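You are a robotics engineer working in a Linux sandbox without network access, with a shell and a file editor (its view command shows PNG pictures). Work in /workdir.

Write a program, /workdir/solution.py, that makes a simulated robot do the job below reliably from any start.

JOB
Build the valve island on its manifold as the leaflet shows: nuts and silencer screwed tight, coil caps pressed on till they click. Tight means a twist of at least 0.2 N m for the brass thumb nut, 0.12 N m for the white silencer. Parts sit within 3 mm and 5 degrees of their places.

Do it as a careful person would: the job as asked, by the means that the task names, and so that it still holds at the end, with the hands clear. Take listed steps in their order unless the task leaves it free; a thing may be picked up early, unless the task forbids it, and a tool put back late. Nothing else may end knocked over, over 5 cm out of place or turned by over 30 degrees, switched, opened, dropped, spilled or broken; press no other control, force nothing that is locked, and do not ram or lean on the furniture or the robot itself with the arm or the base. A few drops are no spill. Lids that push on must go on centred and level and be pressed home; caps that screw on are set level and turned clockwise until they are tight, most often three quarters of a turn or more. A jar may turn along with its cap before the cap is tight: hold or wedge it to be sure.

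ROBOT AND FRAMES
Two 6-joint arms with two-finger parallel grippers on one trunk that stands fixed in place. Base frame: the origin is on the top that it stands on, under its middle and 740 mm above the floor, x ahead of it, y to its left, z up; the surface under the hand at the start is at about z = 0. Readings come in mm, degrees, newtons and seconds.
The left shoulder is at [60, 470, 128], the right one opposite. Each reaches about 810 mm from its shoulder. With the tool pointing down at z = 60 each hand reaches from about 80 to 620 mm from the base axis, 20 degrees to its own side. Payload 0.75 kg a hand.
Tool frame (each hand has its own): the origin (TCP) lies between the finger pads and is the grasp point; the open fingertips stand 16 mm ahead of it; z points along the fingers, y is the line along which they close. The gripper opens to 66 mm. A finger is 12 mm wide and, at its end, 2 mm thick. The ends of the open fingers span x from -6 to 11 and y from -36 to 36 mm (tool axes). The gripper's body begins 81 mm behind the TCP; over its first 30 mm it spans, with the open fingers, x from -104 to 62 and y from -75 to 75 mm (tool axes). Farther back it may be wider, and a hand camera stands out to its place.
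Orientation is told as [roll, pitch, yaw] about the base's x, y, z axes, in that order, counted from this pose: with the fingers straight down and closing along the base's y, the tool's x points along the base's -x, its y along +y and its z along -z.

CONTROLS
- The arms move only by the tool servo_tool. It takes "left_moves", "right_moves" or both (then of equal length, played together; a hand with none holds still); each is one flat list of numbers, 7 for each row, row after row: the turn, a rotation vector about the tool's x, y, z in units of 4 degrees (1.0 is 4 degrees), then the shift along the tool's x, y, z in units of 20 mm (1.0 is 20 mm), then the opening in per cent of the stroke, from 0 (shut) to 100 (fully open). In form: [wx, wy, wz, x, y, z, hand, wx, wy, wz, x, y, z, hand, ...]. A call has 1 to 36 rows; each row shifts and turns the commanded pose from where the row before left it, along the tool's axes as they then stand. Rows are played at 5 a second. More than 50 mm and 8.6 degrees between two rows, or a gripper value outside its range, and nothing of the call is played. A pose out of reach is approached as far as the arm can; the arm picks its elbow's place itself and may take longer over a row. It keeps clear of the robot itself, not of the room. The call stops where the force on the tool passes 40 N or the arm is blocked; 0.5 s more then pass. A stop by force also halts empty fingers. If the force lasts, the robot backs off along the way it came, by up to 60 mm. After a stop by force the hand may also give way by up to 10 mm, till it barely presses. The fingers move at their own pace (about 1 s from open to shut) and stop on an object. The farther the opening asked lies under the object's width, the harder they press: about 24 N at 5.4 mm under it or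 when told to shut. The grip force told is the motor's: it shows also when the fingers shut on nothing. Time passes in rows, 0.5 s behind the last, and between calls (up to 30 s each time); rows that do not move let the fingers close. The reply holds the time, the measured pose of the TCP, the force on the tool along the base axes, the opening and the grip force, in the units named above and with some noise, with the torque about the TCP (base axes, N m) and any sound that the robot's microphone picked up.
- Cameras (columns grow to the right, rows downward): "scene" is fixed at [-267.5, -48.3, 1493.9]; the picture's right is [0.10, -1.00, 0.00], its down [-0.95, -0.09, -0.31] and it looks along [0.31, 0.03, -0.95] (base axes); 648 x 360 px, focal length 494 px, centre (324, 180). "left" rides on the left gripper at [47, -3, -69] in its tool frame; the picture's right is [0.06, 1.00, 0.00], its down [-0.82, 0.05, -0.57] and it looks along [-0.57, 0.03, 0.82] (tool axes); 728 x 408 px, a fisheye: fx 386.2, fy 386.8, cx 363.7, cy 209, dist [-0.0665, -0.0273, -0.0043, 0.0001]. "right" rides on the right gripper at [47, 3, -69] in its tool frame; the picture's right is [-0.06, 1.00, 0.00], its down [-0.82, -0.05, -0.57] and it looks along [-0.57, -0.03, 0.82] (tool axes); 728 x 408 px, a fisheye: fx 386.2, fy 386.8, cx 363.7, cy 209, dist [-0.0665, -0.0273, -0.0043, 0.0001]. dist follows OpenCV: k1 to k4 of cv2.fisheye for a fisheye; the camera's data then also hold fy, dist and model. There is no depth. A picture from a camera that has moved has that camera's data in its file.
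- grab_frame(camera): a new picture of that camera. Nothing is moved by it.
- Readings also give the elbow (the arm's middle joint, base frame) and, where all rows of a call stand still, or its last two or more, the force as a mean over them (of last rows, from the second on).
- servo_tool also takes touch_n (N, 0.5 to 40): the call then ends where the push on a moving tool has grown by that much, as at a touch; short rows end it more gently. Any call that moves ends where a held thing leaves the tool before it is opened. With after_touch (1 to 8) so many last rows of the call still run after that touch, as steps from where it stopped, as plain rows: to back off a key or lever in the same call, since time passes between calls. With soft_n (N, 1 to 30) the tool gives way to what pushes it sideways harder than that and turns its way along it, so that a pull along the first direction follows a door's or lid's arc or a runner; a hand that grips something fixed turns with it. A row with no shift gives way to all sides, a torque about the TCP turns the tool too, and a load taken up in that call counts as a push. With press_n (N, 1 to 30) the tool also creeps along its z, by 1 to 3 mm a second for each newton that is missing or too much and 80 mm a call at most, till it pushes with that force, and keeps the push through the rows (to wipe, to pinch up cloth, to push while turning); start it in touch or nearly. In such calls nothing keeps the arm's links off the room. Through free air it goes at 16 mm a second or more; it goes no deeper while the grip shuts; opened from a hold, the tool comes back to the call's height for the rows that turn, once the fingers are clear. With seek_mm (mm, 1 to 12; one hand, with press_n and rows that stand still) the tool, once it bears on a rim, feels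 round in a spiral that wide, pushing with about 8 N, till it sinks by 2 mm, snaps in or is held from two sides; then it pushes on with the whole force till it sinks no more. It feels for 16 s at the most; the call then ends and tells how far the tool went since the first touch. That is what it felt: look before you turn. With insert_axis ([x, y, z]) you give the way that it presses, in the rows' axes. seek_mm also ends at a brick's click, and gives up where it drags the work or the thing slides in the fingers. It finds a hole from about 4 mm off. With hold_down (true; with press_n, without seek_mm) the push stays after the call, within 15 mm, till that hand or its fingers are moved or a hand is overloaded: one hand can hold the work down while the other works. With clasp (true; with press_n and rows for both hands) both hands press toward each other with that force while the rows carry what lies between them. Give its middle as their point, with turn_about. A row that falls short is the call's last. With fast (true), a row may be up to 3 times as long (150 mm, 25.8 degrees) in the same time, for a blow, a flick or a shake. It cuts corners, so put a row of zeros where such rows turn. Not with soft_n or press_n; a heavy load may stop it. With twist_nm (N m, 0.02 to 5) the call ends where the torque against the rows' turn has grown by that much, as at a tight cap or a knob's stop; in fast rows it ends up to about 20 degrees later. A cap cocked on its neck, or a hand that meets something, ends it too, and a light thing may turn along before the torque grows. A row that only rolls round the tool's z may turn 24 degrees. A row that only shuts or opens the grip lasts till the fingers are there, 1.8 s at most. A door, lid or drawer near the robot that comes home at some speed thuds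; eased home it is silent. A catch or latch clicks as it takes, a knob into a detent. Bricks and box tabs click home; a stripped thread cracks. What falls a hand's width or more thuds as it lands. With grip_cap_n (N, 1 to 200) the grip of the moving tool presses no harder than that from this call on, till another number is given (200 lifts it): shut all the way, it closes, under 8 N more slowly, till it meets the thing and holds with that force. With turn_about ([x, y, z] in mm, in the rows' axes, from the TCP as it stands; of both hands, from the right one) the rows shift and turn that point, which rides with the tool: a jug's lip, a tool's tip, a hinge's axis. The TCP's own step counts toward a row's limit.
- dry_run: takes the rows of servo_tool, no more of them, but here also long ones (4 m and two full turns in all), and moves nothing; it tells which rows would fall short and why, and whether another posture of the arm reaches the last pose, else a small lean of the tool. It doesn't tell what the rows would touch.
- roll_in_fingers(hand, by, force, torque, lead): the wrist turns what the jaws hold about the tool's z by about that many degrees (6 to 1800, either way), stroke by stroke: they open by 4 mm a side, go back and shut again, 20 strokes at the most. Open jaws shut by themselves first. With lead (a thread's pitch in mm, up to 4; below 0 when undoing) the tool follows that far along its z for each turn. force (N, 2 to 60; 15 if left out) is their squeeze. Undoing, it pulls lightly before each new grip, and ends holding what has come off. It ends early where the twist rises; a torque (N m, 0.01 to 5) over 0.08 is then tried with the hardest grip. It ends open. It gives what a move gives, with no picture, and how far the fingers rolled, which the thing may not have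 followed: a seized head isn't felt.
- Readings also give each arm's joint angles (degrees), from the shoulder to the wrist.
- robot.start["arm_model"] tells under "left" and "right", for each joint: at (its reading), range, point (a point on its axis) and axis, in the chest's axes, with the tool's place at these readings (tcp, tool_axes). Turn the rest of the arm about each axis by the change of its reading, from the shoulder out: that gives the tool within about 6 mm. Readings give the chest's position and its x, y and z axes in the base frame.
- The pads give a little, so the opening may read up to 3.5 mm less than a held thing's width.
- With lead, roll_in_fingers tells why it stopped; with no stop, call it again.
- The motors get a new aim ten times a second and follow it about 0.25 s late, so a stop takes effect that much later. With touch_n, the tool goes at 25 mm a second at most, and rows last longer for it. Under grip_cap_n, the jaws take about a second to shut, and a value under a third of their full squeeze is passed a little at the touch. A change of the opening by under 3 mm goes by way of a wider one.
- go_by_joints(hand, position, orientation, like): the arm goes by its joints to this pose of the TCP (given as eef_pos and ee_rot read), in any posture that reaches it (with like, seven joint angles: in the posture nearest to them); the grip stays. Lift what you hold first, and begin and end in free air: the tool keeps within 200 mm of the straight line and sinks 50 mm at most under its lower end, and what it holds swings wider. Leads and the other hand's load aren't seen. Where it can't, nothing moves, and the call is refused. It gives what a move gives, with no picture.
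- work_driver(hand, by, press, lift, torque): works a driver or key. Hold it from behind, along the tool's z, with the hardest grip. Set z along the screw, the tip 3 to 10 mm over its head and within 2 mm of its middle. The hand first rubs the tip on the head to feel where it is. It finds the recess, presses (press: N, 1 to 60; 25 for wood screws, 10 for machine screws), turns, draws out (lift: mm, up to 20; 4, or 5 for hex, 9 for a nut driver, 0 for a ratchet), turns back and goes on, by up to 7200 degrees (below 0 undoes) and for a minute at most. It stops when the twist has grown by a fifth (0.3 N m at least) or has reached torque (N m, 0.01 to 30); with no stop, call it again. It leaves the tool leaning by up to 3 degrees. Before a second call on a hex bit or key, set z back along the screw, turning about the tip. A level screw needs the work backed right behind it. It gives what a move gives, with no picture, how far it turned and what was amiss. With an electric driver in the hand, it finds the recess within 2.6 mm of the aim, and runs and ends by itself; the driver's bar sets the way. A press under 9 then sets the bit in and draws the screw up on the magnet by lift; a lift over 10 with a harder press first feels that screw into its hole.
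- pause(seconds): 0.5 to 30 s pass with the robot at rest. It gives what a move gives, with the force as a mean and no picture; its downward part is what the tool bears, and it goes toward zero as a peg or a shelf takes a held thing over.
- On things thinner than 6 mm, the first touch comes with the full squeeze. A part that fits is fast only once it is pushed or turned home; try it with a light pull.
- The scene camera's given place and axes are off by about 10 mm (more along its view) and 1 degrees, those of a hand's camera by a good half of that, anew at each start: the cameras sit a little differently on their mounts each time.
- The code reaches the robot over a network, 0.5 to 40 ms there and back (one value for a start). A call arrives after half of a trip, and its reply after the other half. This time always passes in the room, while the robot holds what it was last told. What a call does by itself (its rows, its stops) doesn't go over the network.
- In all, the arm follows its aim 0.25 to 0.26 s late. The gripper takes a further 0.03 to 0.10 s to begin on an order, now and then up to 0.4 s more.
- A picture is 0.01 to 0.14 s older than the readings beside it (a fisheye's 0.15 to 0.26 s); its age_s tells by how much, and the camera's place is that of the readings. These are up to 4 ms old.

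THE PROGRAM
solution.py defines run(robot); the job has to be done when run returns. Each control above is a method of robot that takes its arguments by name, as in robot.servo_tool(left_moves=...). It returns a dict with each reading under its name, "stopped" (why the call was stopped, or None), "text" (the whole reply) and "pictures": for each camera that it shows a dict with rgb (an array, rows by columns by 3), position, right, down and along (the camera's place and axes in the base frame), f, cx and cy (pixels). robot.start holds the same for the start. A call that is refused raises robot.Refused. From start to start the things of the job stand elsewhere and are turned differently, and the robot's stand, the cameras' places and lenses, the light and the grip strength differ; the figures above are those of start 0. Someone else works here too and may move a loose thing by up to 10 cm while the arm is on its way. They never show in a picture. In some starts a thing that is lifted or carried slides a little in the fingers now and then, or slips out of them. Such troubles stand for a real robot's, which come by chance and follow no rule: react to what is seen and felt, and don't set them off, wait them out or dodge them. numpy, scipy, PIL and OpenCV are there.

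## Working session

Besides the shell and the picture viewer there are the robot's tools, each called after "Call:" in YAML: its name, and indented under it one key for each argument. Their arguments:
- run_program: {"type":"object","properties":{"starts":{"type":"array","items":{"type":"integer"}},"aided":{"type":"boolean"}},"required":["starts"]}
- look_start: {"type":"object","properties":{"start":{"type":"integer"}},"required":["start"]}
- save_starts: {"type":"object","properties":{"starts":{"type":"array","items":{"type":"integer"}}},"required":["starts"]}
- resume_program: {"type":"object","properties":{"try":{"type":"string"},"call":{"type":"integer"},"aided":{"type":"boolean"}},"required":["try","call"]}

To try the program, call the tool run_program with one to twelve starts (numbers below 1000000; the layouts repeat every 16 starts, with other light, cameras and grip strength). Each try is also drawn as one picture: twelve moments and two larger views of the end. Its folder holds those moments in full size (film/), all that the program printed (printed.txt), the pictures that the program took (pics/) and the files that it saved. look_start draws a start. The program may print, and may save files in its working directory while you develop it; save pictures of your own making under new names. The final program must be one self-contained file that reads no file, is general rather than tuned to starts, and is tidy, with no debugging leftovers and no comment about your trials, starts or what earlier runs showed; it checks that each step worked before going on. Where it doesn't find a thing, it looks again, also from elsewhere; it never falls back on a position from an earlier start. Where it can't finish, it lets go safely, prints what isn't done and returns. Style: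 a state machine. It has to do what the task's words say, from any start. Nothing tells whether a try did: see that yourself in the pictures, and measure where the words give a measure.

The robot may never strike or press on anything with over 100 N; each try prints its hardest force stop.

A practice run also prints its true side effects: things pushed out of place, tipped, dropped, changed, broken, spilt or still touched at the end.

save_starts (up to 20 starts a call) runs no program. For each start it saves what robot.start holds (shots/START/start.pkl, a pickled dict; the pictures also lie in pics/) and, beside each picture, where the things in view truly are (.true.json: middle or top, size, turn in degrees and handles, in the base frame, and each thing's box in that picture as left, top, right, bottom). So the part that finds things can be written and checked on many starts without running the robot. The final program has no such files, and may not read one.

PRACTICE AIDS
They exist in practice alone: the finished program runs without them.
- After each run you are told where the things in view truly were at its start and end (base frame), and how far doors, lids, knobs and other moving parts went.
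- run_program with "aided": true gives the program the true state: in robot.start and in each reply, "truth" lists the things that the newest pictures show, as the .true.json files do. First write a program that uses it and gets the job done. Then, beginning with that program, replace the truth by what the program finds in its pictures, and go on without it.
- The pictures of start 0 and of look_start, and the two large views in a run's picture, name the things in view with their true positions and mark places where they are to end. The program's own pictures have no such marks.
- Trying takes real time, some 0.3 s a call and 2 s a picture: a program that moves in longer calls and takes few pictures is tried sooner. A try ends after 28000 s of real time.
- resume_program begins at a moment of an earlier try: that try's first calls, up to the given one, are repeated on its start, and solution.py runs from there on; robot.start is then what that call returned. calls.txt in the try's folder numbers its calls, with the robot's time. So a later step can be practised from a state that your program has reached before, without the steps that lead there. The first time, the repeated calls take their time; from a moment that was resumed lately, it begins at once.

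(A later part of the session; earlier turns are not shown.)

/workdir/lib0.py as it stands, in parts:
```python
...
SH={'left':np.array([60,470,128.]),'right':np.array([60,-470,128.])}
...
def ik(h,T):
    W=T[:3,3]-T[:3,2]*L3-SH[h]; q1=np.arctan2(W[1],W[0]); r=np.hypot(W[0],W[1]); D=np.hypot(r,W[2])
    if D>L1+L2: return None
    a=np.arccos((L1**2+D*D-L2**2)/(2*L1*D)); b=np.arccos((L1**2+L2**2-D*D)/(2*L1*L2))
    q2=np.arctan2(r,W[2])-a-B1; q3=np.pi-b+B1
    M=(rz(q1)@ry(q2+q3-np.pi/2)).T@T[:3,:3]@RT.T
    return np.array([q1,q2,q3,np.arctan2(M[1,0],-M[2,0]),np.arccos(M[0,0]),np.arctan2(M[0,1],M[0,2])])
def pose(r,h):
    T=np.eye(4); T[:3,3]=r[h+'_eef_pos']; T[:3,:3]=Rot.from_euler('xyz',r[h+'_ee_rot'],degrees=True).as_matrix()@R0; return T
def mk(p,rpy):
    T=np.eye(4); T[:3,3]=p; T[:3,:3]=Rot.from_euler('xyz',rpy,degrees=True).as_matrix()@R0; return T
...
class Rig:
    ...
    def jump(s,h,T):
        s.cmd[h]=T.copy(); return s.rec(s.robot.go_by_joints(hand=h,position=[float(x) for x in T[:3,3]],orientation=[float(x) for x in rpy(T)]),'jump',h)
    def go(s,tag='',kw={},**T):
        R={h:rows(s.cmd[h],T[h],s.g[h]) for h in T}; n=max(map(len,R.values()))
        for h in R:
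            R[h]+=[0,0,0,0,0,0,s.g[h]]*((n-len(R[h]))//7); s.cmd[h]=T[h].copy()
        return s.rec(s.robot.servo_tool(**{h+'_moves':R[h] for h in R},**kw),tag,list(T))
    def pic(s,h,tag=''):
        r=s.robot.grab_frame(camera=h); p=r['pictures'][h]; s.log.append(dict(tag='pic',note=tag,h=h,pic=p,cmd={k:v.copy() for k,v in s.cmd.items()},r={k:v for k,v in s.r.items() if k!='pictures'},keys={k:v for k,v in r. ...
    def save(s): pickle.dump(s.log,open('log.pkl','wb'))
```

```bash
cd /workdir; cat > an2.py <<'E'
from lib0 import *
np.set_printoptions(precision=2,suppress=True,linewidth=200)
for st in (0,1,2):
  L=pickle.load(open(f'runs/004_start{st}/log.pkl','rb'))
  for h in ('left','right'):
    X=[];Y=[];D=[];Q=[];C=[]
    for i in range(34,len(L),2):
        a,b,c=L[i-1],L[i],L[i+1]
        Ta,Tb=a['cmd'][h],b['cmd'][h]
        qc=ik(h,Tb); q=ik(h,pose(b['r'],h)); q2=ik(h,pose(c['r'],h))
        Tm=np.eye(4);Tm[:3,3]=Tb[:3,3]*.85+Ta[:3,3]*.15;Tm[:3,:3]=Tb[:3,:3]@Rot.from_rotvec(.15*Rot.from_matrix(Tb[:3,:3].T@Ta[:3,:3]).as_rotvec()).as_matrix()
        D.append(np.degrees(qc-ik(h,Tm)));Y.append(np.degrees(q-qc));Q.append(np.degrees(q));C.append(np.degrees(q2-q))
    D,Y,Q,C=map(np.array,(D,Y,Q,C))
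    print(st,h,'creep',C.std(0))
    for j in range(6):
        ok=np.abs(D[:,j])>0.25
        A=np.c_[np.ones(ok.sum()),np.sign(D[ok,j])]
        w=np.linalg.lstsq(A,Y[ok,j],rcond=None)[0]
        print('   j',j,ok.sum(),w,(Y[ok,j]-A@w).std().round(3),end='')
    print()
    if st==0 and h=='right':
        for k in np.argsort(D[:,0]): print(Q[k,:3],D[k],Y[k])
E
python3 an2.py
```

```text
0 left creep [0.05 0.1  0.2  0.07 0.17 0.12]
   j 0 22 [-0.08 -0.09] 0.131   j 1 22 [ 0.56 -0.5 ] 0.156   j 2 25 [ 0.58 -0.6 ] 0.272   j 3 21 [ 0.02 -0.23] 0.12   j 4 24 [-0.1  -0.33] 0.203   j 5 25 [-0.05 -0.17] 0.173
0 right creep [0.04 0.04 0.07 0.08 0.05 0.06]
   j 0 22 [ 0.12 -0.11] 0.186   j 1 24 [ 0.8  -0.55] 0.21   j 2 23 [ 0.44 -0.54] 0.237   j 3 20 [-0.06 -0.23] 0.139   j 4 22 [ 0.01 -0.18] 0.226   j 5 23 [ 0.16 -0.29] 0.217
[27.14  4.87 96.41] [-4.34  3.7  -5.63  2.51  3.26 -3.  ] [ 0.21  0.2   1.03 -0.48 -0.4   0.19]
[ 50.5  -26.72 128.98] [-3.29 -4.63  3.57  0.45 -0.28 -3.46] [ 0.82  1.21 -0.3  -0.45  0.12  0.97]
[ 49.6    5.83 104.42] [-3.01  1.28 -1.14 -0.19 -0.39  2.4 ] [0.32 0.22 1.03 0.03 0.04 0.03]
[32.16  5.2  95.65] [-2.88  4.5  -5.09  0.19  3.76  0.46] [ 0.04  0.32  0.81 -0.03 -0.27 -0.18]
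[39.18  9.92 87.94] [-2.7  -0.93  0.23  1.44  0.44 -0.29] [ 0.16  1.68  0.   -0.17  0.06  0.31]
[ 39.62   5.5  105.37] [ -2.69   3.19  -3.21   0.13   2.71 -12.5 ] [ 0.18  0.46  0.69 -0.17 -0.07  0.63]
[39.66  8.26 98.27] [ -1.68   0.95  -1.63   2.93  -0.16 -10.14] [ 0.23  0.26  0.97 -0.06  0.02  0.33]
[52.98  9.77 90.5 ] [-1.6   1.81 -2.07  1.61  0.35 -1.1 ] [ 0.21  0.21  1.36 -0.21 -0.62  0.47]
[40.8  23.54 66.59] [-0.81  4.05 -8.2  -0.49  3.85 -4.61] [ 0.31  0.62  0.57 -0.08  0.16  0.57]
[ 58.1  -19.9  120.93] [-0.36 -3.54  3.49 -2.27 -1.57  0.01] [-0.18  1.08  0.03  0.14  0.17 -0.14]
[51.75  8.15 90.33] [-0.17 -0.36 -0.01 -0.96  0.39  1.91] [ 0.13  1.53  0.75  0.13  0.01 -0.12]
[ 47.59   1.65 109.49] [ 0.23  0.47  0.89  2.52 -0.85  7.16] [ 0.21  0.23 -0.2  -0.39  0.27  0.26]
[ 65.81  -7.76 116.3 ] [ 0.24 -0.08  0.35  0.46 -0.39 -0.58] [-0.2   1.07  0.2  -0.26 -0.2   0.35]
[ 64.28  -7.18 113.81] [ 0.44 -1.77  2.7  -1.42 -1.25  1.11] [-0.13  1.01  0.15  0.4   0.03 -0.27]
[ 41.03 -10.64 119.7 ] [ 0.79 -1.68  1.36 -3.9  -0.16 11.23] [ 0.08  1.22 -0.1   0.04  0.03 -0.1 ]
[45.23 17.44 80.79] [ 0.91  4.03 -7.31 -0.81  4.49  0.1 ] [ 0.03 -0.07  1.47  0.11 -0.46  0.06]
[ 44.27  -2.85 108.03] [ 0.92 -1.85  1.56 -1.14  1.65 -1.17] [ 0.08  1.44 -0.04  0.06 -0.26  0.46]
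[59.65  3.98 95.08] [ 1.33 -0.73  1.04  1.55 -0.94  4.44] [-0.21  1.78 -0.46 -0.37  0.52 -0.54]
[50.89 16.94 83.37] [ 1.59  1.59 -1.34  0.46 -0.26 -1.59] [ 0.26 -0.04  1.15 -0.2   0.35  0.43]
[ 65.08  -9.3  120.95] [ 1.63  3.18 -2.13 -1.67 -0.08  8.04] [-0.06  0.16  1.    0.3  -0.06 -0.18]
[55.74 17.11 83.84] [ 3.05  2.48 -2.76 -1.98  0.44  0.85] [-0.04  0.27  0.78  0.17 -0.07 -0.15]
[ 64.97   0.29 100.64] [ 3.35 -2.22  2.2  -0.15 -1.42 -1.8 ] [-0.01  1.55 -0.29  0.3   0.25  0.19]
[ 70.52   2.19 105.49] [ 3.52 -1.79  2.56 -1.42 -0.66  2.6 ] [ 0.11  1.2  -0.29  0.41  0.55 -0.11]
[63.39  3.69 99.47] [ 4.2  -1.93  3.12 -0.09 -0.92  4.44] [-0.12  1.17  0.21  0.02 -0.04 -0.41]
[62.07  4.37 95.29] [ 5.08  1.55 -2.15 -1.48  1.29  5.15] [ 0.15  0.35  0.8   0.11 -0.03  0.25]
1 left creep [0.03 0.12 0.18 0.05 0.12 0.07]
   j 0 22 [ 0.02 -0.11] 0.187   j 1 22 [ 0.62 -0.56] 0.217   j 2 25 [ 0.58 -0.61] 0.297   j 3 21 [-0.05 -0.23] 0.18   j 4 24 [-0.13 -0.25] 0.268   j 5 25 [ 0.03 -0.26] 0.223
1 right creep [0.04 0.07 0.13 0.08 0.08 0.08]
   j 0 22 [ 0.05 -0.16] 0.264   j 1 24 [ 0.84 -0.63] 0.235   j 2 23 [ 0.4  -0.49] 0.257   j 3 20 [-0.01 -0.24] 0.171   j 4 22 [-0.01 -0.26] 0.18   j 5 23 [ 0.03 -0.24] 0.331
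2 left creep [0.03 0.11 0.2  0.07 0.13 0.1 ]
   j 0 22 [-0.01 -0.14] 0.14   j 1 22 [ 0.63 -0.47] 0.23   j 2 25 [ 0.51 -0.41] 0.249   j 3 21 [-0.05 -0.23] 0.117   j 4 24 [-0.11 -0.26] 0.217   j 5 25 [ 0.01 -0.3 ] 0.166
2 right creep [0.04 0.05 0.1  0.05 0.07 0.06]
   j 0 22 [ 0.1  -0.07] 0.196   j 1 24 [ 0.85 -0.59] 0.25   j 2 23 [ 0.43 -0.42] 0.265   j 3 20 [-0.02 -0.2 ] 0.15   j 4 22 [-0.11 -0.26] 0.206   j 5 23 [ 0.09 -0.25] 0.183
```

```bash
cd /workdir; cat > solution.py <<'E'
import sys; sys.path.insert(0,'/workdir')
from lib0 import *
CAM=np.array([47,0,-69.]); 
def view(h,tgt,yaw,pitch,roll,dist,off=-12):
    T=mk([0,0,0],[roll,pitch,yaw]); a=np.radians(34.7+off); d=np.array([-np.sin(a),0,np.cos(a)])
    T[:3,3]=np.array(tgt)-T[:3,:3]@(CAM+d*dist); return T
def run(robot):
    t0=time.time()
    g=Rig(robot); rng=np.random.default_rng(1)
    th={t['name']:t for t in robot.start['truth']}
    P=sorted([t['centre'] for t in robot.start['truth'] if 'plate' in t['name']],key=lambda c:c[1])
    M=np.array([round(P[2][0]/10)*10-50,round((P[2][1]-283)/50)*50-50,28.])
    print(M)
    park={'left':mk([300,400,260],[0,0,0]),'right':mk([300,-400,260],[0,0,0])}
    for h in SH: g.jump(h,park[h])
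    for h,sg in (('left',1),('right',-1)):
        n=0
        while n<26:
            T=view(h,M+[0,sg*rng.uniform(-20,80),0],rng.uniform(-70,70)-sg*20,rng.uniform(-15,15),rng.uniform(-15,15),rng.uniform(150,280))
            q=ik(h,T)
            if q is None or q[2]<np.radians(25) or abs(q[5])>2.9 or q[4]>2.1 or T[2,3]<125 or T[0,3]>M[0]+30 or T[0,3]<150: continue
            g.go('view',**{h:T}); g.go('still',**{h:T}); g.pic(h,'manifold'); n+=1
        T=mk([250,sg*270,180],[0,0,0]); g.go('view',**{h:T})
        for w in (100,75,50,30,15,0,100):
            g.g[h]=w; g.go('grip',**{h:T}); g.go('grip',**{h:T}); g.pic(h,'fingers')
        g.go('park',**{h:park[h]})
    g.save(); print('end',time.time()-t0)
E
```

```text
(no output)
```

Call:
run_program:
  starts: [0,7,13]
  aided: true

```text
start 0: the program ran to its end; ended at 185 s after 204 calls; force stops 0; side effects: none; picture: runs/005_start0/film.png
truly, at the start (base frame, mm): green seal plate middle [330.0, 339.0, 16.0], turned -90.0 degrees; blue valve middle [70.0, 313.0, 32.0], turned 109.0 degrees; black coil middle [291.0, -343.0, 15.0], turned 10.0 degrees; green seal plate middle [330.0, 283.0, 16.0], turned -90.0 degrees; silver valve middle [227.0, 413.0, 32.0], turned 80.0 degrees; black coil middle [493.0, -496.0, 15.0], turned -58.0 degrees; green seal plate middle [330.0, 227.0, 16.0], turned -90.0 degrees; silver valve middle [442.0, 239.0, 32.0], turned -48.0 degrees; black coil middle [389.0, -185.0, 15.0], turned -174.0 degrees; green seal plate middle [330.0, 171.0, 16.0], turned -90.0 degrees; blue valve middle [174.0, 288.0, 32.0], turned -130.0 degrees; black coil middle [339.0, -256.0, 15.0], turned 134.0 degrees; clamp bar middle [140.0, -10.0, 10.0],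 turned -112.0 degrees; yellow coil cap middle [44.0, -281.0, 7.0], turned -60.0 degrees; yellow coil cap middle [479.0, -297.0, 7.0], turned -78.0 degrees; yellow coil cap middle [204.0, -302.0, 7.0], turned 70.0 degrees
truly, at the end (base frame, mm): green seal plate middle [330.0, 339.0, 16.0], turned -90.0 degrees; blue valve middle [70.0, 313.0, 32.0], turned 109.0 degrees; black coil middle [291.0, -343.0, 15.0], turned 10.0 degrees; green seal plate middle [330.0, 283.0, 16.0], turned -90.0 degrees; silver valve middle [227.0, 413.0, 32.0], turned 80.0 degrees; black coil middle [493.0, -496.0, 15.0], turned -58.0 degrees; green seal plate middle [330.0, 227.0, 16.0], turned -90.0 degrees; silver valve middle [442.0, 239.0, 32.0], turned -48.0 degrees; black coil middle [389.0, -185.0, 15.0], turned -174.0 degrees; green seal plate middle [330.0, 171.0, 16.0], turned -90.0 degrees; blue valve middle [174.0, 288.0, 32.0], turned -130.0 degrees; black coil middle [339.0, -256.0, 15.0], turned 134.0 degrees; clamp bar middle [140.0, -10.0, 10.0], turned -112.0 degrees; yellow coil cap middle [44.0, -281.0, 7.0], turned -60.0 degrees; yellow coil cap middle [479.0, -297.0, 7.0], turned -78.0 degrees; yellow coil cap middle [204.0, -302.0, 7.0], turned 70.0 degrees
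[280. -50.  28.]
end 222.73267126083374

start 7: the program ran to its end; ended at 181 s after 204 calls; force stops 0; side effects: none; picture: runs/005_start7/film.png
truly, at the start (base frame, mm): green seal plate middle [380.0, 389.0, 16.0], turned -90.0 degrees; blue valve middle [100.0, 56.0, 32.0], turned -140.0 degrees; black coil middle [207.0, -499.0, 15.0], turned 46.0 degrees; green seal plate middle [379.0, 341.0, 16.0], turned -89.0 degrees; silver valve middle [259.0, 227.0, 32.0], turned -144.0 degrees; black coil middle [518.0, -185.0, 15.0], turned -123.0 degrees; green seal plate middle [377.0, 275.0, 16.0], turned -89.0 degrees; silver valve middle [75.0, 170.0, 32.0], turned -117.0 degrees; black coil middle [243.0, -252.0, 15.0], turned -12.0 degrees; green seal plate middle [380.0, 221.0, 16.0], turned -90.0 degrees; blue valve middle [282.0, 442.0, 32.0], turned 31.0 degrees; black coil middle [266.0, -373.0, 15.0], turned -64.0 degrees; clamp bar middle [197.0, -6.0, 12.0], turned -88.0 degrees; yellow coil cap middle [388.0, -273.0, 7.0], turned 82.0 degrees; yellow coil cap middle [108.0, -210.0, 7.0], turned 53.0 degrees; yellow coil cap middle [236.0, -314.0, 7.0], turned -124.0 degrees
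truly, at the end (base frame, mm): green seal plate middle [380.0, 389.0, 16.0], turned -90.0 degrees; blue valve middle [100.0, 56.0, 32.0], turned -140.0 degrees; black coil middle [207.0, -499.0, 15.0], turned 46.0 degrees; green seal plate middle [379.0, 341.0, 16.0], turned -89.0 degrees; silver valve middle [259.0, 227.0, 32.0], turned -144.0 degrees; black coil middle [518.0, -185.0, 15.0], turned -123.0 degrees; green seal plate middle [377.0, 275.0, 16.0], turned -89.0 degrees; silver valve middle [75.0, 170.0, 32.0], turned -117.0 degrees; black coil middle [243.0, -252.0, 15.0], turned -12.0 degrees; green seal plate middle [380.0, 221.0, 16.0], turned -90.0 degrees; blue valve middle [282.0, 442.0, 32.0], turned 31.0 degrees; black coil middle [266.0, -373.0, 15.0], turned -64.0 degrees; clamp bar middle [197.0, -6.0, 12.0], turned -88.0 degrees; yellow coil cap middle [388.0, -273.0, 7.0], turned 82.0 degrees; yellow coil cap middle [108.0, -210.0, 7.0], turned 53.0 degrees; yellow coil cap middle [236.0, -314.0, 7.0], turned -124.0 degrees
[330.   0.  28.]
end 217.24223494529724

start 13: the program ran to its end; ended at 182 s after 204 calls; force stops 0; side effects: none; picture: runs/005_start13/film.png
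truly, at the start (base frame, mm): green seal plate middle [380.0, 339.0, 16.0], turned -90.0 degrees; blue valve middle [237.0, 167.0, 32.0], turned -71.0 degrees; black coil middle [485.0, -412.0, 15.0], turned 3.0 degrees; green seal plate middle [380.0, 283.0, 16.0], turned -90.0 degrees; silver valve middle [101.0, 270.0, 32.0], turned -31.0 degrees; black coil middle [203.0, -373.0, 15.0], turned 112.0 degrees; green seal plate middle [379.0, 233.0, 16.0], turned -91.0 degrees; silver valve middle [527.0, 289.0, 32.0], turned -96.0 degrees; black coil middle [400.0, -142.0, 15.0], turned -59.0 degrees; green seal plate middle [381.0, 185.0, 16.0], turned -87.0 degrees; blue valve middle [237.0, 249.0, 32.0], turned -61.0 degrees; black coil middle [121.0, -271.0, 15.0], turned 81.0 degrees; clamp bar middle [195.0, -55.0, 12.0], turned -90.0 degrees; yellow coil cap middle [296.0, -265.0, 7.0], turned -10.0 degrees; yellow coil cap middle [384.0, -365.0, 7.0], turned 148.0 degrees; yellow coil cap middle [186.0, -261.0, 7.0], turned -43.0 degrees
truly, at the end (base frame, mm): green seal plate middle [380.0, 339.0, 16.0], turned -90.0 degrees; blue valve middle [237.0, 167.0, 32.0], turned -71.0 degrees; black coil middle [485.0, -412.0, 15.0], turned 3.0 degrees; green seal plate middle [380.0, 283.0, 16.0], turned -90.0 degrees; silver valve middle [101.0, 270.0, 32.0], turned -31.0 degrees; black coil middle [203.0, -373.0, 15.0], turned 112.0 degrees; green seal plate middle [379.0, 233.0, 16.0], turned -91.0 degrees; silver valve middle [527.0, 289.0, 32.0], turned -96.0 degrees; black coil middle [400.0, -142.0, 15.0], turned -59.0 degrees; green seal plate middle [381.0, 185.0, 16.0], turned -87.0 degrees; blue valve middle [237.0, 249.0, 32.0], turned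 -61.0 degrees; black coil middle [121.0, -271.0, 15.0], turned 81.0 degrees; clamp bar middle [195.0, -55.0, 12.0], turned -90.0 degrees; yellow coil cap middle [296.0, -265.0, 7.0], turned -10.0 degrees; yellow coil cap middle [384.0, -365.0, 7.0], turned 148.0 degrees; yellow coil cap middle [186.0, -261.0, 7.0], turned -43.0 degrees
[330. -50.  28.]
end 215.9798400402069
```

```bash
cd /workdir; cat > cam0.py <<'E'
from lib0 import *
import cv2
np.set_printoptions(precision=2,suppress=True,linewidth=200)
def camT(p):
    T=np.eye(4); T[:3,:3]=Rot.from_matrix(np.c_[p['right'],p['down'],p['along']]).as_matrix(); T[:3,3]=p['position']; return T
def inv(T):
    I=np.eye(4); I[:3,:3]=T[:3,:3].T; I[:3,3]=-T[:3,:3].T@T[:3,3]; return I
def ap(T,P): return np.asarray(P,float)@T[:3,:3].T+T[:3,3]
def se3(x):
    T=np.eye(4); T[:3,:3]=Rot.from_rotvec(x[:3]).as_matrix(); T[:3,3]=x[3:6]; return T
def vec(T): return np.r_[Rot.from_matrix(T[:3,:3]).as_rotvec(),T[:3,3]]
def dvec(T): return np.r_[np.degrees(Rot.from_matrix(T[:3,:3]).as_rotvec()),T[:3,3]]
def proj(p,X):
    X=np.asarray(X,float); r=np.hypot(X[...,0],X[...,1])+1e-12; t=np.arctan2(r,X[...,2]); k=p['dist']; t2=t*t
    d=t*(1+t2*(k[0]+t2*(k[1]+t2*(k[2]+t2*k[3]))))/r
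    return np.stack([p['f']*X[...,0]*d+p['cx'],p['fy']*X[...,1]*d+p['cy']],-1)
def rays(p,uv):
    uv=np.asarray(uv,float); x=(uv[...,0]-p['cx'])/p['f']; y=(uv[...,1]-p['cy'])/p['fy']; d=np.hypot(x,y)+1e-12; k=p['dist']
    t=np.linspace(0,1.3,600); t2=t*t; t=np.interp(d,t*(1+t2*(k[0]+t2*(k[1]+t2*(k[2]+t2*k[3])))),t)
    return np.stack([x/d*np.sin(t),y/d*np.sin(t),np.cos(t)],-1)
def ortho(p,C,c,z,w,h,s):
    """top view, +x up, +y left; C camera pose"""
    v,u=np.mgrid[:h,:w]; P=np.stack([c[0]-(v-h/2)/s,c[1]-(u-w/2)/s,np.full(u.shape,z)],-1)
    uv=proj(p,ap(inv(C),P)).astype(np.float32); return cv2.remap(p['rgb'],uv[...,0],uv[...,1],cv2.INTER_CUBIC)
def save(n,im): cv2.imwrite(f'/workdir/v/{n}.png',cv2.cvtColor(im,cv2.COLOR_RGB2BGR))
def grid(ims,n):
    ims=list(ims)
    while len(ims)%n: ims.append(np.zeros_like(ims[0]))
    return np.vstack([np.hstack(ims[i:i+n]) for i in range(0,len(ims),n)])
def pics(run,note=None,h=None):
    return [e for e in pickle.load(open(f'/workdir/runs/{run}/log.pkl','rb')) if e['tag']=='pic' and (note is None or e['note']==note) and (h is None or e['h']==h)]
E
python3 - <<'E'
from cam0 import *
E=pics('005_start0','manifold')
print(E[0]['keys'])
ims=[]
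for e in E[:8]+E[26:34]:
    im=ortho(e['pic'],camT(e['pic']),(280,-50),28,400,200,1.0); cv2.drawMarker(im,(200,100),(255,0,0)); ims.append(im)
save('a',grid(ims,4))
for r in ('005_start0','005_start7','005_start13'):
  for h in SH:
    E=pics(r,None,h); X=np.array([dvec(inv(pose(e['r'],h))@camT(e['pic'])) for e in E]); print(r,h,X.mean(0),X.std(0),{k:E[0]['pic'][k] for k in('f','fy','cx','cy','dist')})
E
```

```text
{'stopped': None, 'text': 'taken', 'taken': '', 'truth': [{'name': 'green seal plate', 'centre': [330.0, 339.0, 16.0], 'size': [26.0, 70.0, 3.0], 'yaw': -90.0, 'tilt': 0, 'foot_top_z': [14.0, 17.0]}, {'name': 'blue valve', 'centre': [70.0, 313.0, 32.0], 'size': [26.0, 70.0, 63.0], 'yaw': 109.0, 'tilt': 0, 'foot_top_z': [0.0, 63.0]}, {'name': 'black coil', 'centre': [291.0, -343.0, 15.0], 'size': [26.0, 39.0, 30.0], 'yaw': 10.0, 'tilt': 0, 'foot_top_z': [0.0, 30.0]}, {'name': 'green seal plate', 'centre': [330.0, 283.0, 16.0], 'size': [26.0, 70.0, 3.0], 'yaw': -90.0, 'tilt': 0, 'foot_top_z': [14.0, 17.0]}, {'name': 'silver valve', 'centre': [227.0, 413.0, 32.0], 'size': [26.0, 70.0, 63.0], 'yaw': 80.0, 'tilt': 0, 'foot_top_z': [0.0, 63.0]}, {'name': 'black coil', 'centre': [493.0, -496.0, 15.0], 'size': [26.0, 39.0, 30.0], 'yaw': -58.0, 'tilt': 0, 'foot_top_z': [0.0, 30.0]}, {'name': 'green seal plate', 'centre': [330.0, 227.0, 16.0], 'size': [26.0, 70.0, 3.0], 'yaw': -90.0, 'tilt': 0, 'foot_top_z': [14.0, 17.0]}, {'name': 'silver valve', 'centre': [442.0, 239.0, 32.0], 'size': [26.0, 70.0, 63.0], 'yaw': -48.0, 'tilt': 0, 'foot_top_z': [0.0, 63.0]}, {'name': 'black coil', 'centre': [389.0, -185.0, 15.0], 'size': [26.0, 39.0, 30.0], 'yaw': -174.0, 'tilt': 0, 'foot_top_z': [0.0, 30.0]}, {'name': 'green seal plate', 'centre': [330.0, 171.0, 16.0], 'size': [26.0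, 70.0, 3.0], 'yaw': -90.0, 'tilt': 0, 'foot_top_z': [14.0, 17.0]}, {'name': 'blue valve', 'centre': [174.0, 288.0, 32.0], 'size': [26.0, 70.0, 63.0], 'yaw': -130.0, 'tilt': 0, 'foot_top_z': [0.0, 63.0]}, {'name': 'black coil', 'centre': [339.0, -256.0, 15.0], 'size': [26.0, 39.0, 30.0], 'yaw': 134.0, 'tilt': 0, 'foot_top_z': [0.0, 30.0]}, {'name': 'clamp bar', 'centre': [140.0, -10.0, 10.0], 'size': [268.0, 16.0, 8.0], 'yaw': -112.0, 'tilt': 3, 'foot_top_z': [0.0, 21.0]}, {'name': 'yellow coil cap', 'centre': [44.0, -281.0, 7.0], 'size': [19.0, 19.0, 14.0], 'yaw': -60.0, 'tilt': 0, 'foot_top_z': [0.0, 14.0]}, {'name': 'yellow coil cap', 'centre': [479.0, -297.0, 7.0], 'size': [19.0, 19.0, 14.0], 'yaw': -78.0, 'tilt': 0, 'foot_top_z': [0.0, 14.0]}, {'name': 'yellow coil cap', 'centre': [204.0, -302.0, 7.0], 'size': [19.0, 19.0, 14.0], 'yaw': 70.0, 'tilt': 0, 'foot_top_z': [0.0, 14.0]}]}
005_start0 left [-28.1  -26.49  83.64  46.45  -2.46 -68.65] [0.04 0.04 0.04 0.37 0.5  0.21] {'f': 386.2, 'fy': 386.8, 'cx': 363.7, 'cy': 209.0, 'dist': array([-0.07, -0.03, -0.  ,  0.  ])}
005_start0 right [-26.86 -28.58  90.21  46.95   2.69 -67.44] [0.05 0.04 0.02 0.27 0.26 0.15] {'f': 386.2, 'fy': 386.8, 'cx': 363.7, 'cy': 209.0, 'dist': array([-0.07, -0.03, -0.  ,  0.  ])}
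005_start7 left [-28.02 -26.48  83.63  46.46  -3.32 -68.67] [0.05 0.05 0.03 0.38 0.4  0.18] {'f': 386.2, 'fy': 386.8, 'cx': 363.7, 'cy': 209.0, 'dist': array([-0.07, -0.03, -0.  ,  0.  ])}
005_start7 right [-26.81 -28.51  90.23  47.14   2.66 -67.43] [0.04 0.05 0.04 0.23 0.21 0.18] {'f': 386.2, 'fy': 386.8, 'cx': 363.7, 'cy': 209.0, 'dist': array([-0.07, -0.03, -0.  ,  0.  ])}
005_start13 left [-28.05 -26.44  83.64  47.33  -3.27 -68.61] [0.04 0.03 0.04 0.36 0.29 0.19] {'f': 386.2, 'fy': 386.8, 'cx': 363.7, 'cy': 209.0, 'dist': array([-0.07, -0.03, -0.  ,  0.  ])}
005_start13 right [-26.86 -28.5   90.22  47.17   2.93 -67.65] [0.04 0.04 0.03 0.23 0.2  0.2 ] {'f': 386.2, 'fy': 386.8, 'cx': 363.7, 'cy': 209.0, 'dist': array([-0.07, -0.03, -0.  ,  0.  ])}
```

View /workdir/v/a.png

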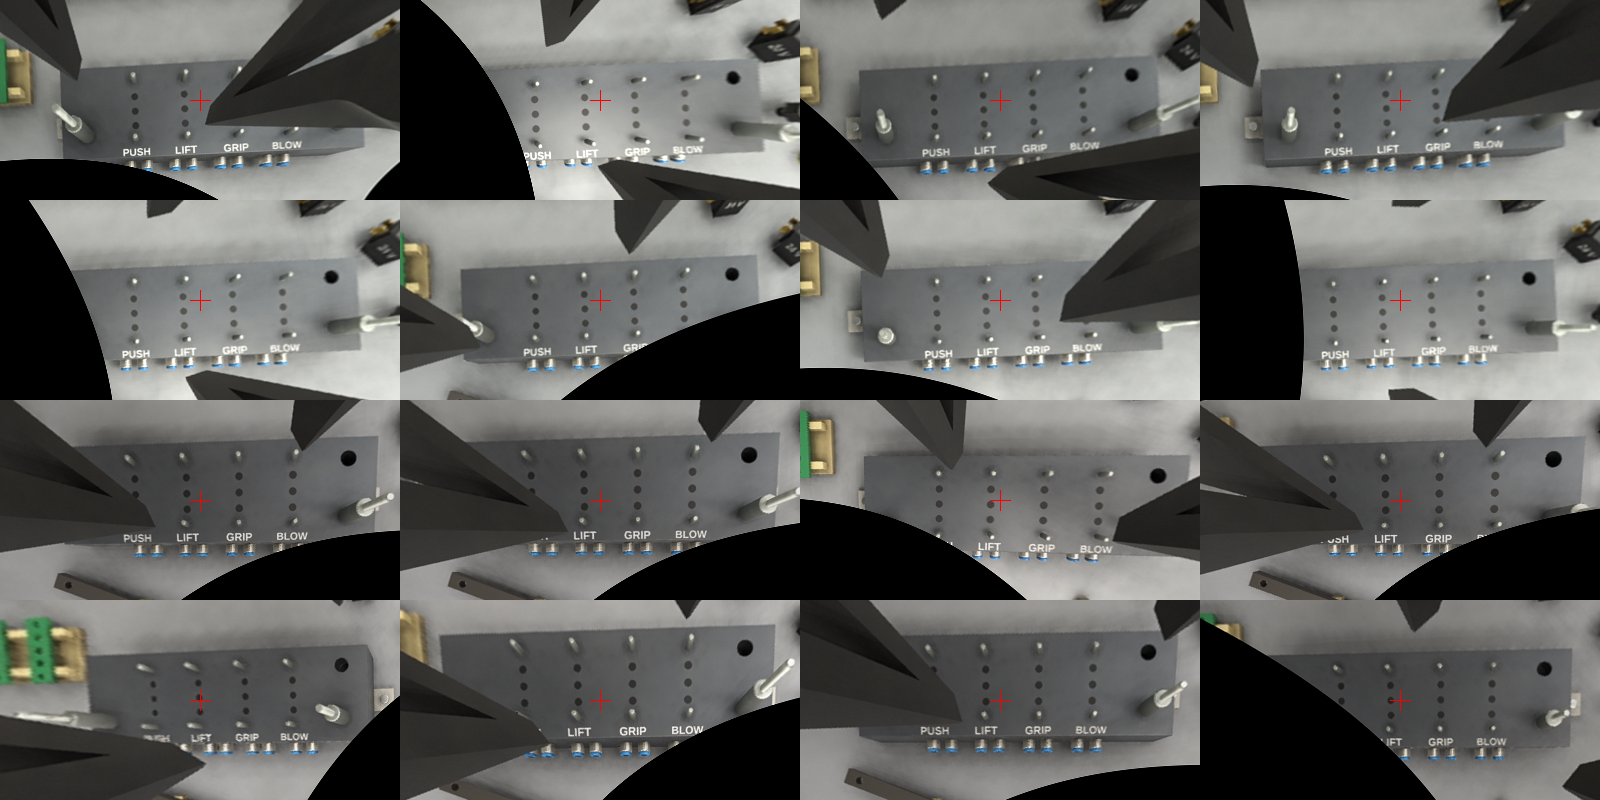

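```bash
cd /workdir; python3 - <<'E'
from cam0 import *
E=pics('005_start0','fingers','right')
print([e['r']['right_width'] for e in E])
g=lambda im:(255*(im/255.)**0.55).astype(np.uint8)
ims=[g(E[i]['pic']['rgb']) for i in (0,2,3,5)]+[g(pics(r,'fingers','left')[i]['pic']['rgb']) for r,i in (('005_start7',0),('005_start13',3))]
save('a',grid(ims,2))
E
```

```text
[65.8, 49.9, 33.1, 20.0, 9.8, 0.0, 65.9]
```

View /workdir/v/a.png

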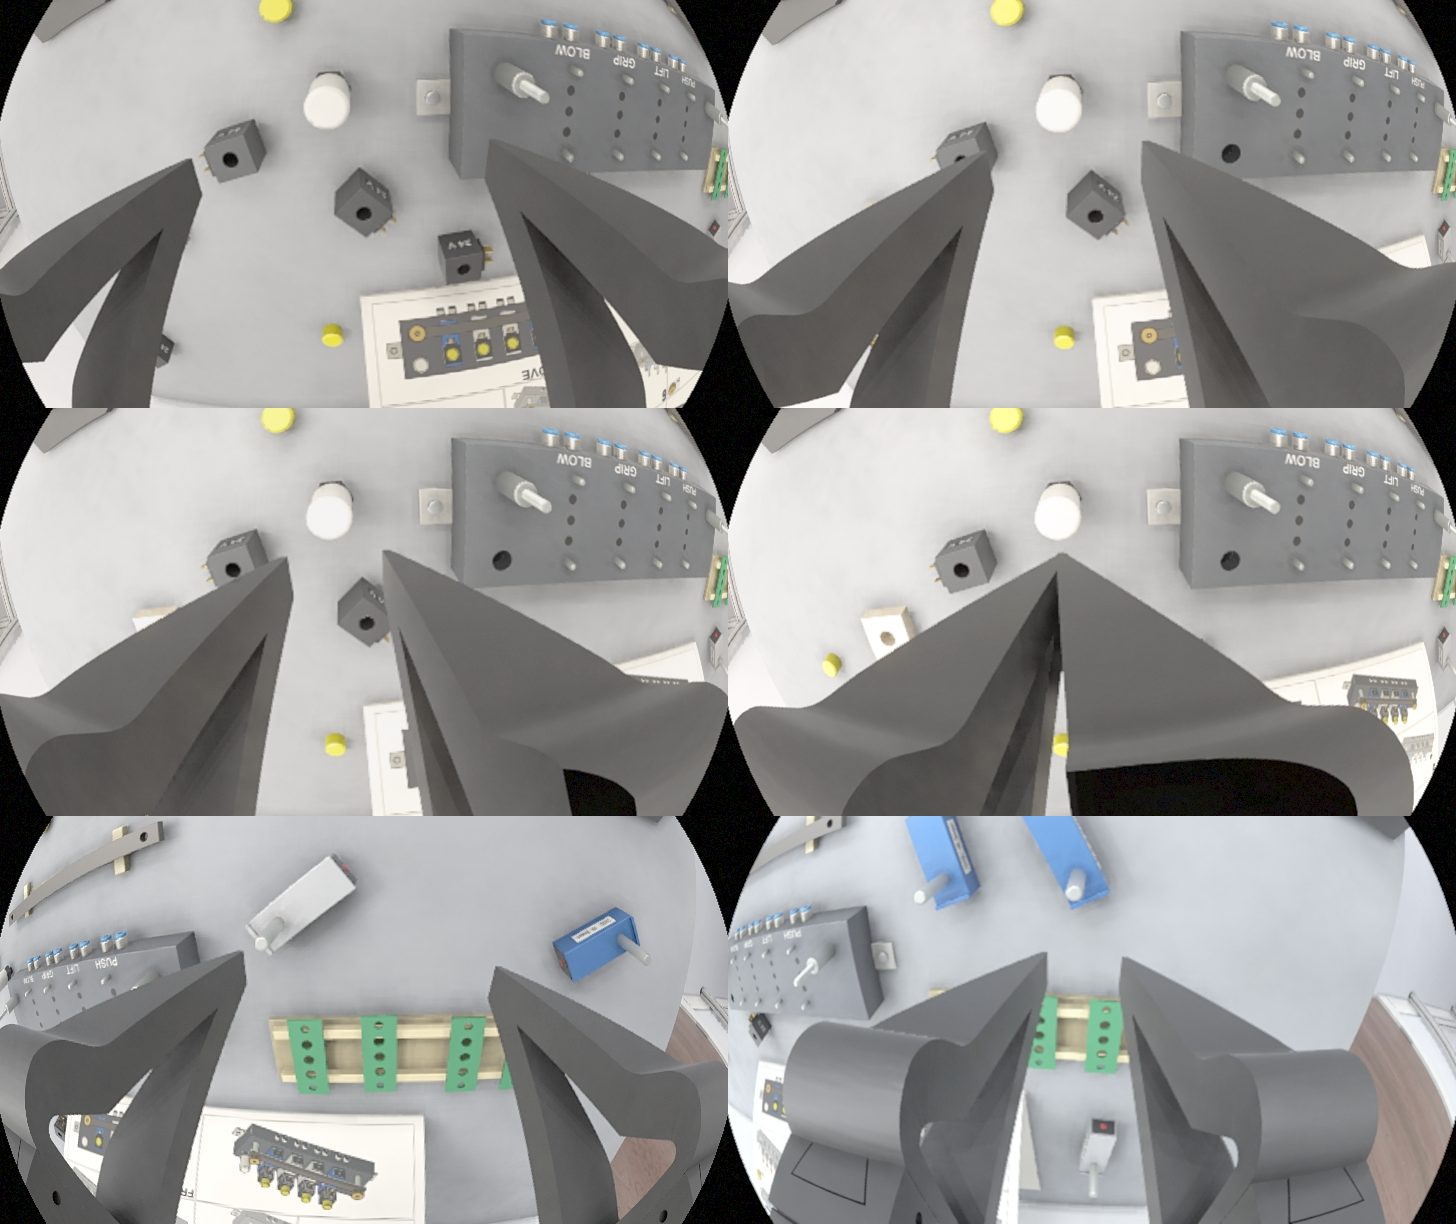

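```bash
cd /workdir; cat > fit0.py <<'E'
from cam0 import *
from scipy.optimize import least_squares
from scipy import sparse
POL={'any':np.zeros(3),'dark':np.ones(3)/3**.5,'light':-np.ones(3)/3**.5,'green':np.array([1.,-1,0])*1.0,'yellow':np.array([-.5,-.5,1])*1.0,'blue':np.array([1.,0,-1]),'brass':np.array([-1.,0,1])}
# primitives: ('box',lo,hi,pol) ('cyl',x,y,z0,z1,r,pol) ('ring',c,n,r,pol) ('line',a,b,out,pol)
def samples(prims,eye,step=2.0,counts=None):
    """returns P,T,O(outward),pol,ok,id ; the number of samples per primitive is fixed by counts"""
    out=[];cn=[];it=iter(counts) if counts else None
    def N(l,m=2):
        n=next(it) if it else max(m,int(round(l/step))); cn.append(n); return n
    def add(P,T,O,pol,ok,i):
        n=len(P); out.append((P,np.broadcast_to(T,(n,3)),np.broadcast_to(O,(n,3)),np.broadcast_to(pol,(n,3)),np.broadcast_to(ok,(n,)),np.full(n,i)))
    for i,p in enumerate(prims):
        pol=POL[p[-1]] if p[-1] else None
        if pol is None: continue
        if p[0]=='box':
            B=np.array([p[1],p[2]],float)
            for a in range(3):
                b,c=(a+1)%3,(a+2)%3
                for sb in (0,1):
                    for sc in (0,1):
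                        fb=(eye[b]-B[sb,b])*(2*sb-1)>0; fc=(eye[c]-B[sc,c])*(2*sc-1)>0
                        n=N(B[1,a]-B[0,a]); P=np.zeros((n,3)); P[:,a]=B[0,a]+(np.arange(n)+.5)/n*(B[1,a]-B[0,a]); P[:,b]=B[sb,b];P[:,c]=B[sc,c]
                        O=np.zeros(3);O[b]=2*sb-1;O[c]=2*sc-1
                        add(P,np.eye(3)[a],O,pol*(fb!=fc),fb or fc,i)
        elif p[0]=='cyl':
            _,x,y,z0,z1,r,_=p; d=np.hypot(eye[0]-x,eye[1]-y); az=np.arctan2(eye[1]-y,eye[0]-x); w=np.arccos(min(1,r/d))
            n=N(2*np.pi*r,10); a=(np.arange(n)+.5)/n*2*np.pi; U=np.c_[np.cos(a),np.sin(a),0*a]; side=np.cos(a-az)*d>r
            for z,s in ((z0,-1),(z1,1)):
                cap=(eye[2]-z)*s>0
                add(U*r+[x,y,z],np.c_[-U[:,1],U[:,0],0*a],U+[0,0,s],pol*(side!=cap)[:,None],side|cap,i)
            for s in (-1,1):
                n=N(z1-z0); u=np.array([np.cos(az+s*w),np.sin(az+s*w),0]); P=np.zeros((n,3))+u*r+[x,y,0]; P[:,2]=z0+(np.arange(n)+.5)/n*(z1-z0)
                add(P,[0,0,1.],u,pol,d>r*1.2,i)
        elif p[0]=='ring':
            _,c,nn,r,_=p; nn=np.array(nn,float); e1=np.roll(nn,1); e2=np.cross(nn,e1)
            n=N(2*np.pi*r,10); a=(np.arange(n)+.5)/n*2*np.pi; U=np.outer(np.cos(a),e1)+np.outer(np.sin(a),e2)
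            add(U*r+c,np.cross(nn,U),U,pol,(eye-c)@nn>0,i)
        elif p[0]=='line':
            _,a,b,o,_=p; a=np.array(a,float);b=np.array(b,float); l=np.linalg.norm(b-a); n=N(l)
            add(a+np.outer((np.arange(n)+.5)/n,b-a),(b-a)/l,np.array(o,float),pol,True,i)
    return [np.concatenate(x) for x in zip(*out)],cn
def hidden(prims,eye,P,eps=0.25):
    D=P-eye; D=np.where(np.abs(D)<1e-9,1e-9,D); hid=np.zeros(len(P),bool)
    for p in prims:
        if p[0]=='box':
            a=(np.array(p[1])+eps-eye)/D; b=(np.array(p[2])-eps-eye)/D
            t0=np.minimum(a,b).max(1); t1=np.maximum(a,b).min(1)
        elif p[0]=='cyl':
            _,x,y,z0,z1,r,_=p; o=eye[:2]-[x,y]; A=(D[:,:2]**2).sum(1); B=D[:,:2]@o; q=B*B-A*(o@o-(r-eps)**2); s=np.sqrt(np.maximum(q,0))
            a=(z0+eps-eye[2])/D[:,2]; b=(z1-eps-eye[2])/D[:,2]
            t0=np.maximum((-B-s)/A,np.minimum(a,b)); t1=np.minimum((-B+s)/A,np.maximum(a,b))
        else: continue
        hid|=(t1>t0)&(t0<1)&(t1>0)
    return hid
def prep(p,s=0.8):
    if 'f32' not in p: p['f32']=cv2.GaussianBlur(p['rgb'].astype(np.float32),(0,0),s)
    return p['f32']
def inview(p,uv,m=4): return (uv[:,0]>m)&(uv[:,0]<727-m)&(uv[:,1]>m)&(uv[:,1]<407-m)&(np.hypot(uv[:,0]-p['cx'],uv[:,1]-p['cy'])<352)
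def edges(p,T,prims,step=2.0,mask=None):
    eye=inv(T)[:3,3]; (P,Tn,O,pol,ok,ids),cn=samples(prims,eye,step)
    X=ap(T,P); uv=proj(p,X); ok=ok&inview(p,uv)&(X[:,2]>5)
    k=np.flatnonzero(ok); k=k[~hidden(prims,eye,P[k])]
    if mask is not None: k=k[mask[uv[k,1].round().astype(int),uv[k,0].round().astype(int)]==0]
    t=proj(p,ap(T,P[k]+Tn[k]*.1))-uv[k]; t/=np.linalg.norm(t,axis=1)[:,None]+1e-12; n=np.c_[t[:,1],-t[:,0]]
    o=proj(p,ap(T,P[k]+O[k]*.1))-uv[k]; n*=np.where((n*o).sum(1)<0,-1,1)[:,None]
    return dict(k=k,cn=cn,P=P[k],uv=uv[k],n=n,pol=pol[k],id=ids[k])
def match(p,e,R,sat=8.):
    s=np.arange(-R-1.5,R+1.6,.5); g=(e['uv'][:,None]+e['n'][:,None]*s[None,:,None]).astype(np.float32)
    I=cv2.remap(prep(p),g[...,0],g[...,1],cv2.INTER_CUBIC,borderMode=cv2.BORDER_REPLICATE); G=I[:,2:]-I[:,:-2]; s=s[1:-1]
    a=np.where(e['pol'].any(1)[:,None],(G*e['pol'][:,None]).sum(2),np.linalg.norm(G,axis=2))
    c=a[:,1:-1]; pk=(c>a[:,:-2])&(c>=a[:,2:])&(c>1.5)
    sc=np.where(pk,c/(c+sat)*np.exp(-(s[1:-1]/R)**2),0); j=sc.argmax(1); i=np.arange(len(j))
    l,m,r=a[i,j],a[i,j+1],a[i,j+2]; d=s[j+1]+.25*(l-r)/np.minimum(l-2*m+r,-1e-6)
    ok=sc[i,j]>0; return np.where(ok,d,0),np.where(ok,m/(np.abs(m)+sat),0)
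def jac(p,T,e,c):
    X=ap(T,e['P']); g=np.stack([((proj(p,X+.01*a)-e['uv'])*e['n']).sum(1)/.01 for a in np.eye(3)],1)@T[:3,:3]
    return np.c_[np.cross(e['P']-c,g),g]
def fit(p,T,prims,Rs=(12,8,5,3,2,2),step=2.0,mask=None,sig=(3,20),c=np.zeros(3)):
    T0=T.copy(); W=np.diag([1/np.radians(sig[0])**2]*3+[1/sig[1]**2]*3); Cc=se3(np.r_[0,0,0,c])
    for R in Rs:
        e=edges(p,T,prims,step,mask); d,w=match(p,e,R); J=jac(p,T,e,c); x0=vec(inv(Cc)@inv(T0)@T@Cc); x=np.zeros(6)
        for s in (R/2,R/3,R/4,R/5):
            s=max(s,.4); r=d-J@x; ww=w/(1+(r/s)**2)**2/s**2/4; H=J.T@(J*ww[:,None])+W; x=np.linalg.solve(H,J.T@(ww*d)-W@x0)
        T=T@Cc@se3(x)@inv(Cc)
    r=d-J@x; e.update(d=d,w=w,r=r,q=((np.abs(r)<1)*w).mean(),sd=np.sqrt(np.diag(np.linalg.inv(H))))
    return T,e
def search(p,T,prims,ang=5,astep=.5,step=4.,mask=None,yaws=(0,),blur=2.):
    im=cv2.GaussianBlur(p['rgb'].astype(np.float32),(0,0),blur); gx=cv2.Sobel(im,-1,1,0)/8; gy=cv2.Sobel(im,-1,0,1)/8
    a=np.radians(np.arange(-ang,ang+.01,astep)); Rs=Rot.from_rotvec([[i,j,0] for i in a for j in a]).as_matrix(); best=(-1,None)
    for y in yaws:
        Ty=T@se3([0,0,np.radians(y),0,0,0]); e=edges(p,Ty,prims,step,mask); uv=proj(p,np.einsum('kij,nj->kni',Rs,ap(Ty,e['P']))).astype(np.float32)
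        G=cv2.remap(gx,uv[...,0],uv[...,1],1)*e['n'][:,:1]+cv2.remap(gy,uv[...,0],uv[...,1],1)*e['n'][:,1:]
        v=np.where(e['pol'].any(1),(G*e['pol']).sum(2),np.linalg.norm(G,axis=2)*.5); v=(v/(np.abs(v)+2)).mean(1); k=v.argmax()
        if v[k]>best[0]: M=np.eye(4);M[:3,:3]=Rs[k]; best=(v[k],M@Ty)
    return best
def draw(p,es,s=2,box=None,gamma=.7):
    im=cv2.resize((255*(p['rgb']/255.)**gamma).astype(np.uint8),None,fx=s,fy=s,interpolation=cv2.INTER_CUBIC)
    for e in es:
        good=(np.abs(e['r'])<1)&(e['w']>0) if 'r' in e else np.ones(len(e['uv']),bool)
        for u,g in zip(e['uv'],good): cv2.circle(im,tuple(np.round(((u+.5)*s-.5)*16).astype(int).tolist()),12,(0,255,0) if g else (255,0,0),-1,cv2.LINE_AA,4)
    if box is not None: im=im[box[1]*s:box[3]*s,box[0]*s:box[2]*s]
    return im
def fmask(E):
    """pixels that are dark in all pictures: the fingers"""
    m=np.max([e['pic']['rgb'].max(2) for e in E],0); return cv2.dilate(cv2.morphologyEx((m<105).astype(np.uint8),cv2.MORPH_OPEN,np.ones((3,3))),np.ones((9,9)))
def manifold(g):
    pr=[('box',(g['x0'],g['y0'],-g['h']),(g['x1'],g['y1'],0),'dark')]
    for y in (-75,-25,25,75):
        for x in (-1,0,1): pr.append(('ring',np.array([x*g['px'],y,0]),(0,0,1),g['pr'],'dark'))
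        for x in (-1,1): pr.append(('cyl',x*g['dx'],y,0,g['dh'],g['dr'],None))
    for s in (-1,1):
        pr.append(('cyl',g['sx'],s*g['sy'],0,g['sh'],g['sr'],'any')); pr.append(('cyl',g['sx'],s*g['sy'],g['sh'],g['th'],g['tr'],'any'))
    pr.append(('ring',np.array([g['hx'],g['hy'],0]),(0,0,1),g['hr'],'dark'))
    return pr
G0=dict(x0=-48,x1=42,y0=-150,y1=150,h=28,px=14,pr=3.2,dx=28,dh=8,dr=2.5,sx=-20,sy=126,sh=30,sr=7,th=58,tr=3,hx=25,hy=-126,hr=6.5)
E
cat > an3.py <<'E'
from fit0 import *
E=pics('005_start0','manifold','left'); mask=fmask(E); ims=[]
for e in E[:4]:
    p=e['pic']; T=inv(camT(p))@se3([0,0,0,280,-50,28]); v,T=search(p,T,manifold(G0),mask=mask,yaws=(-4,-2,0,2,4))
    T,f=fit(p,T,manifold(G0),mask=mask); print(v,f['q'],dvec(camT(p)@T),f['sd']); ims.append(draw(p,[f],1))
save('a',grid(ims,2))
E
time python3 an3.py
```

```text
0.5739714693352039 0.39771417859480757 [ -3.6    0.78   1.78 272.87 -58.39  33.86] [0.   0.   0.   0.12 0.19 0.4 ]
0.42292453042169836 0.19724569749653906 [ -1.19   0.5    2.58 280.44 -56.19  31.62] [0.   0.01 0.   0.08 0.31 0.27]
0.5593982393553368 0.37576182108874406 [  0.19  -1.93   2.96 274.81 -59.39  27.79] [0.   0.   0.   0.14 0.1  0.34]
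0.6225352052819636 0.4045505551107544 [  0.83   1.84   2.92 273.07 -57.51  32.97] [0.   0.   0.   0.12 0.15 0.3 ]
real	0m3.223s
user	0m3.118s
sys	0m0.272s
```

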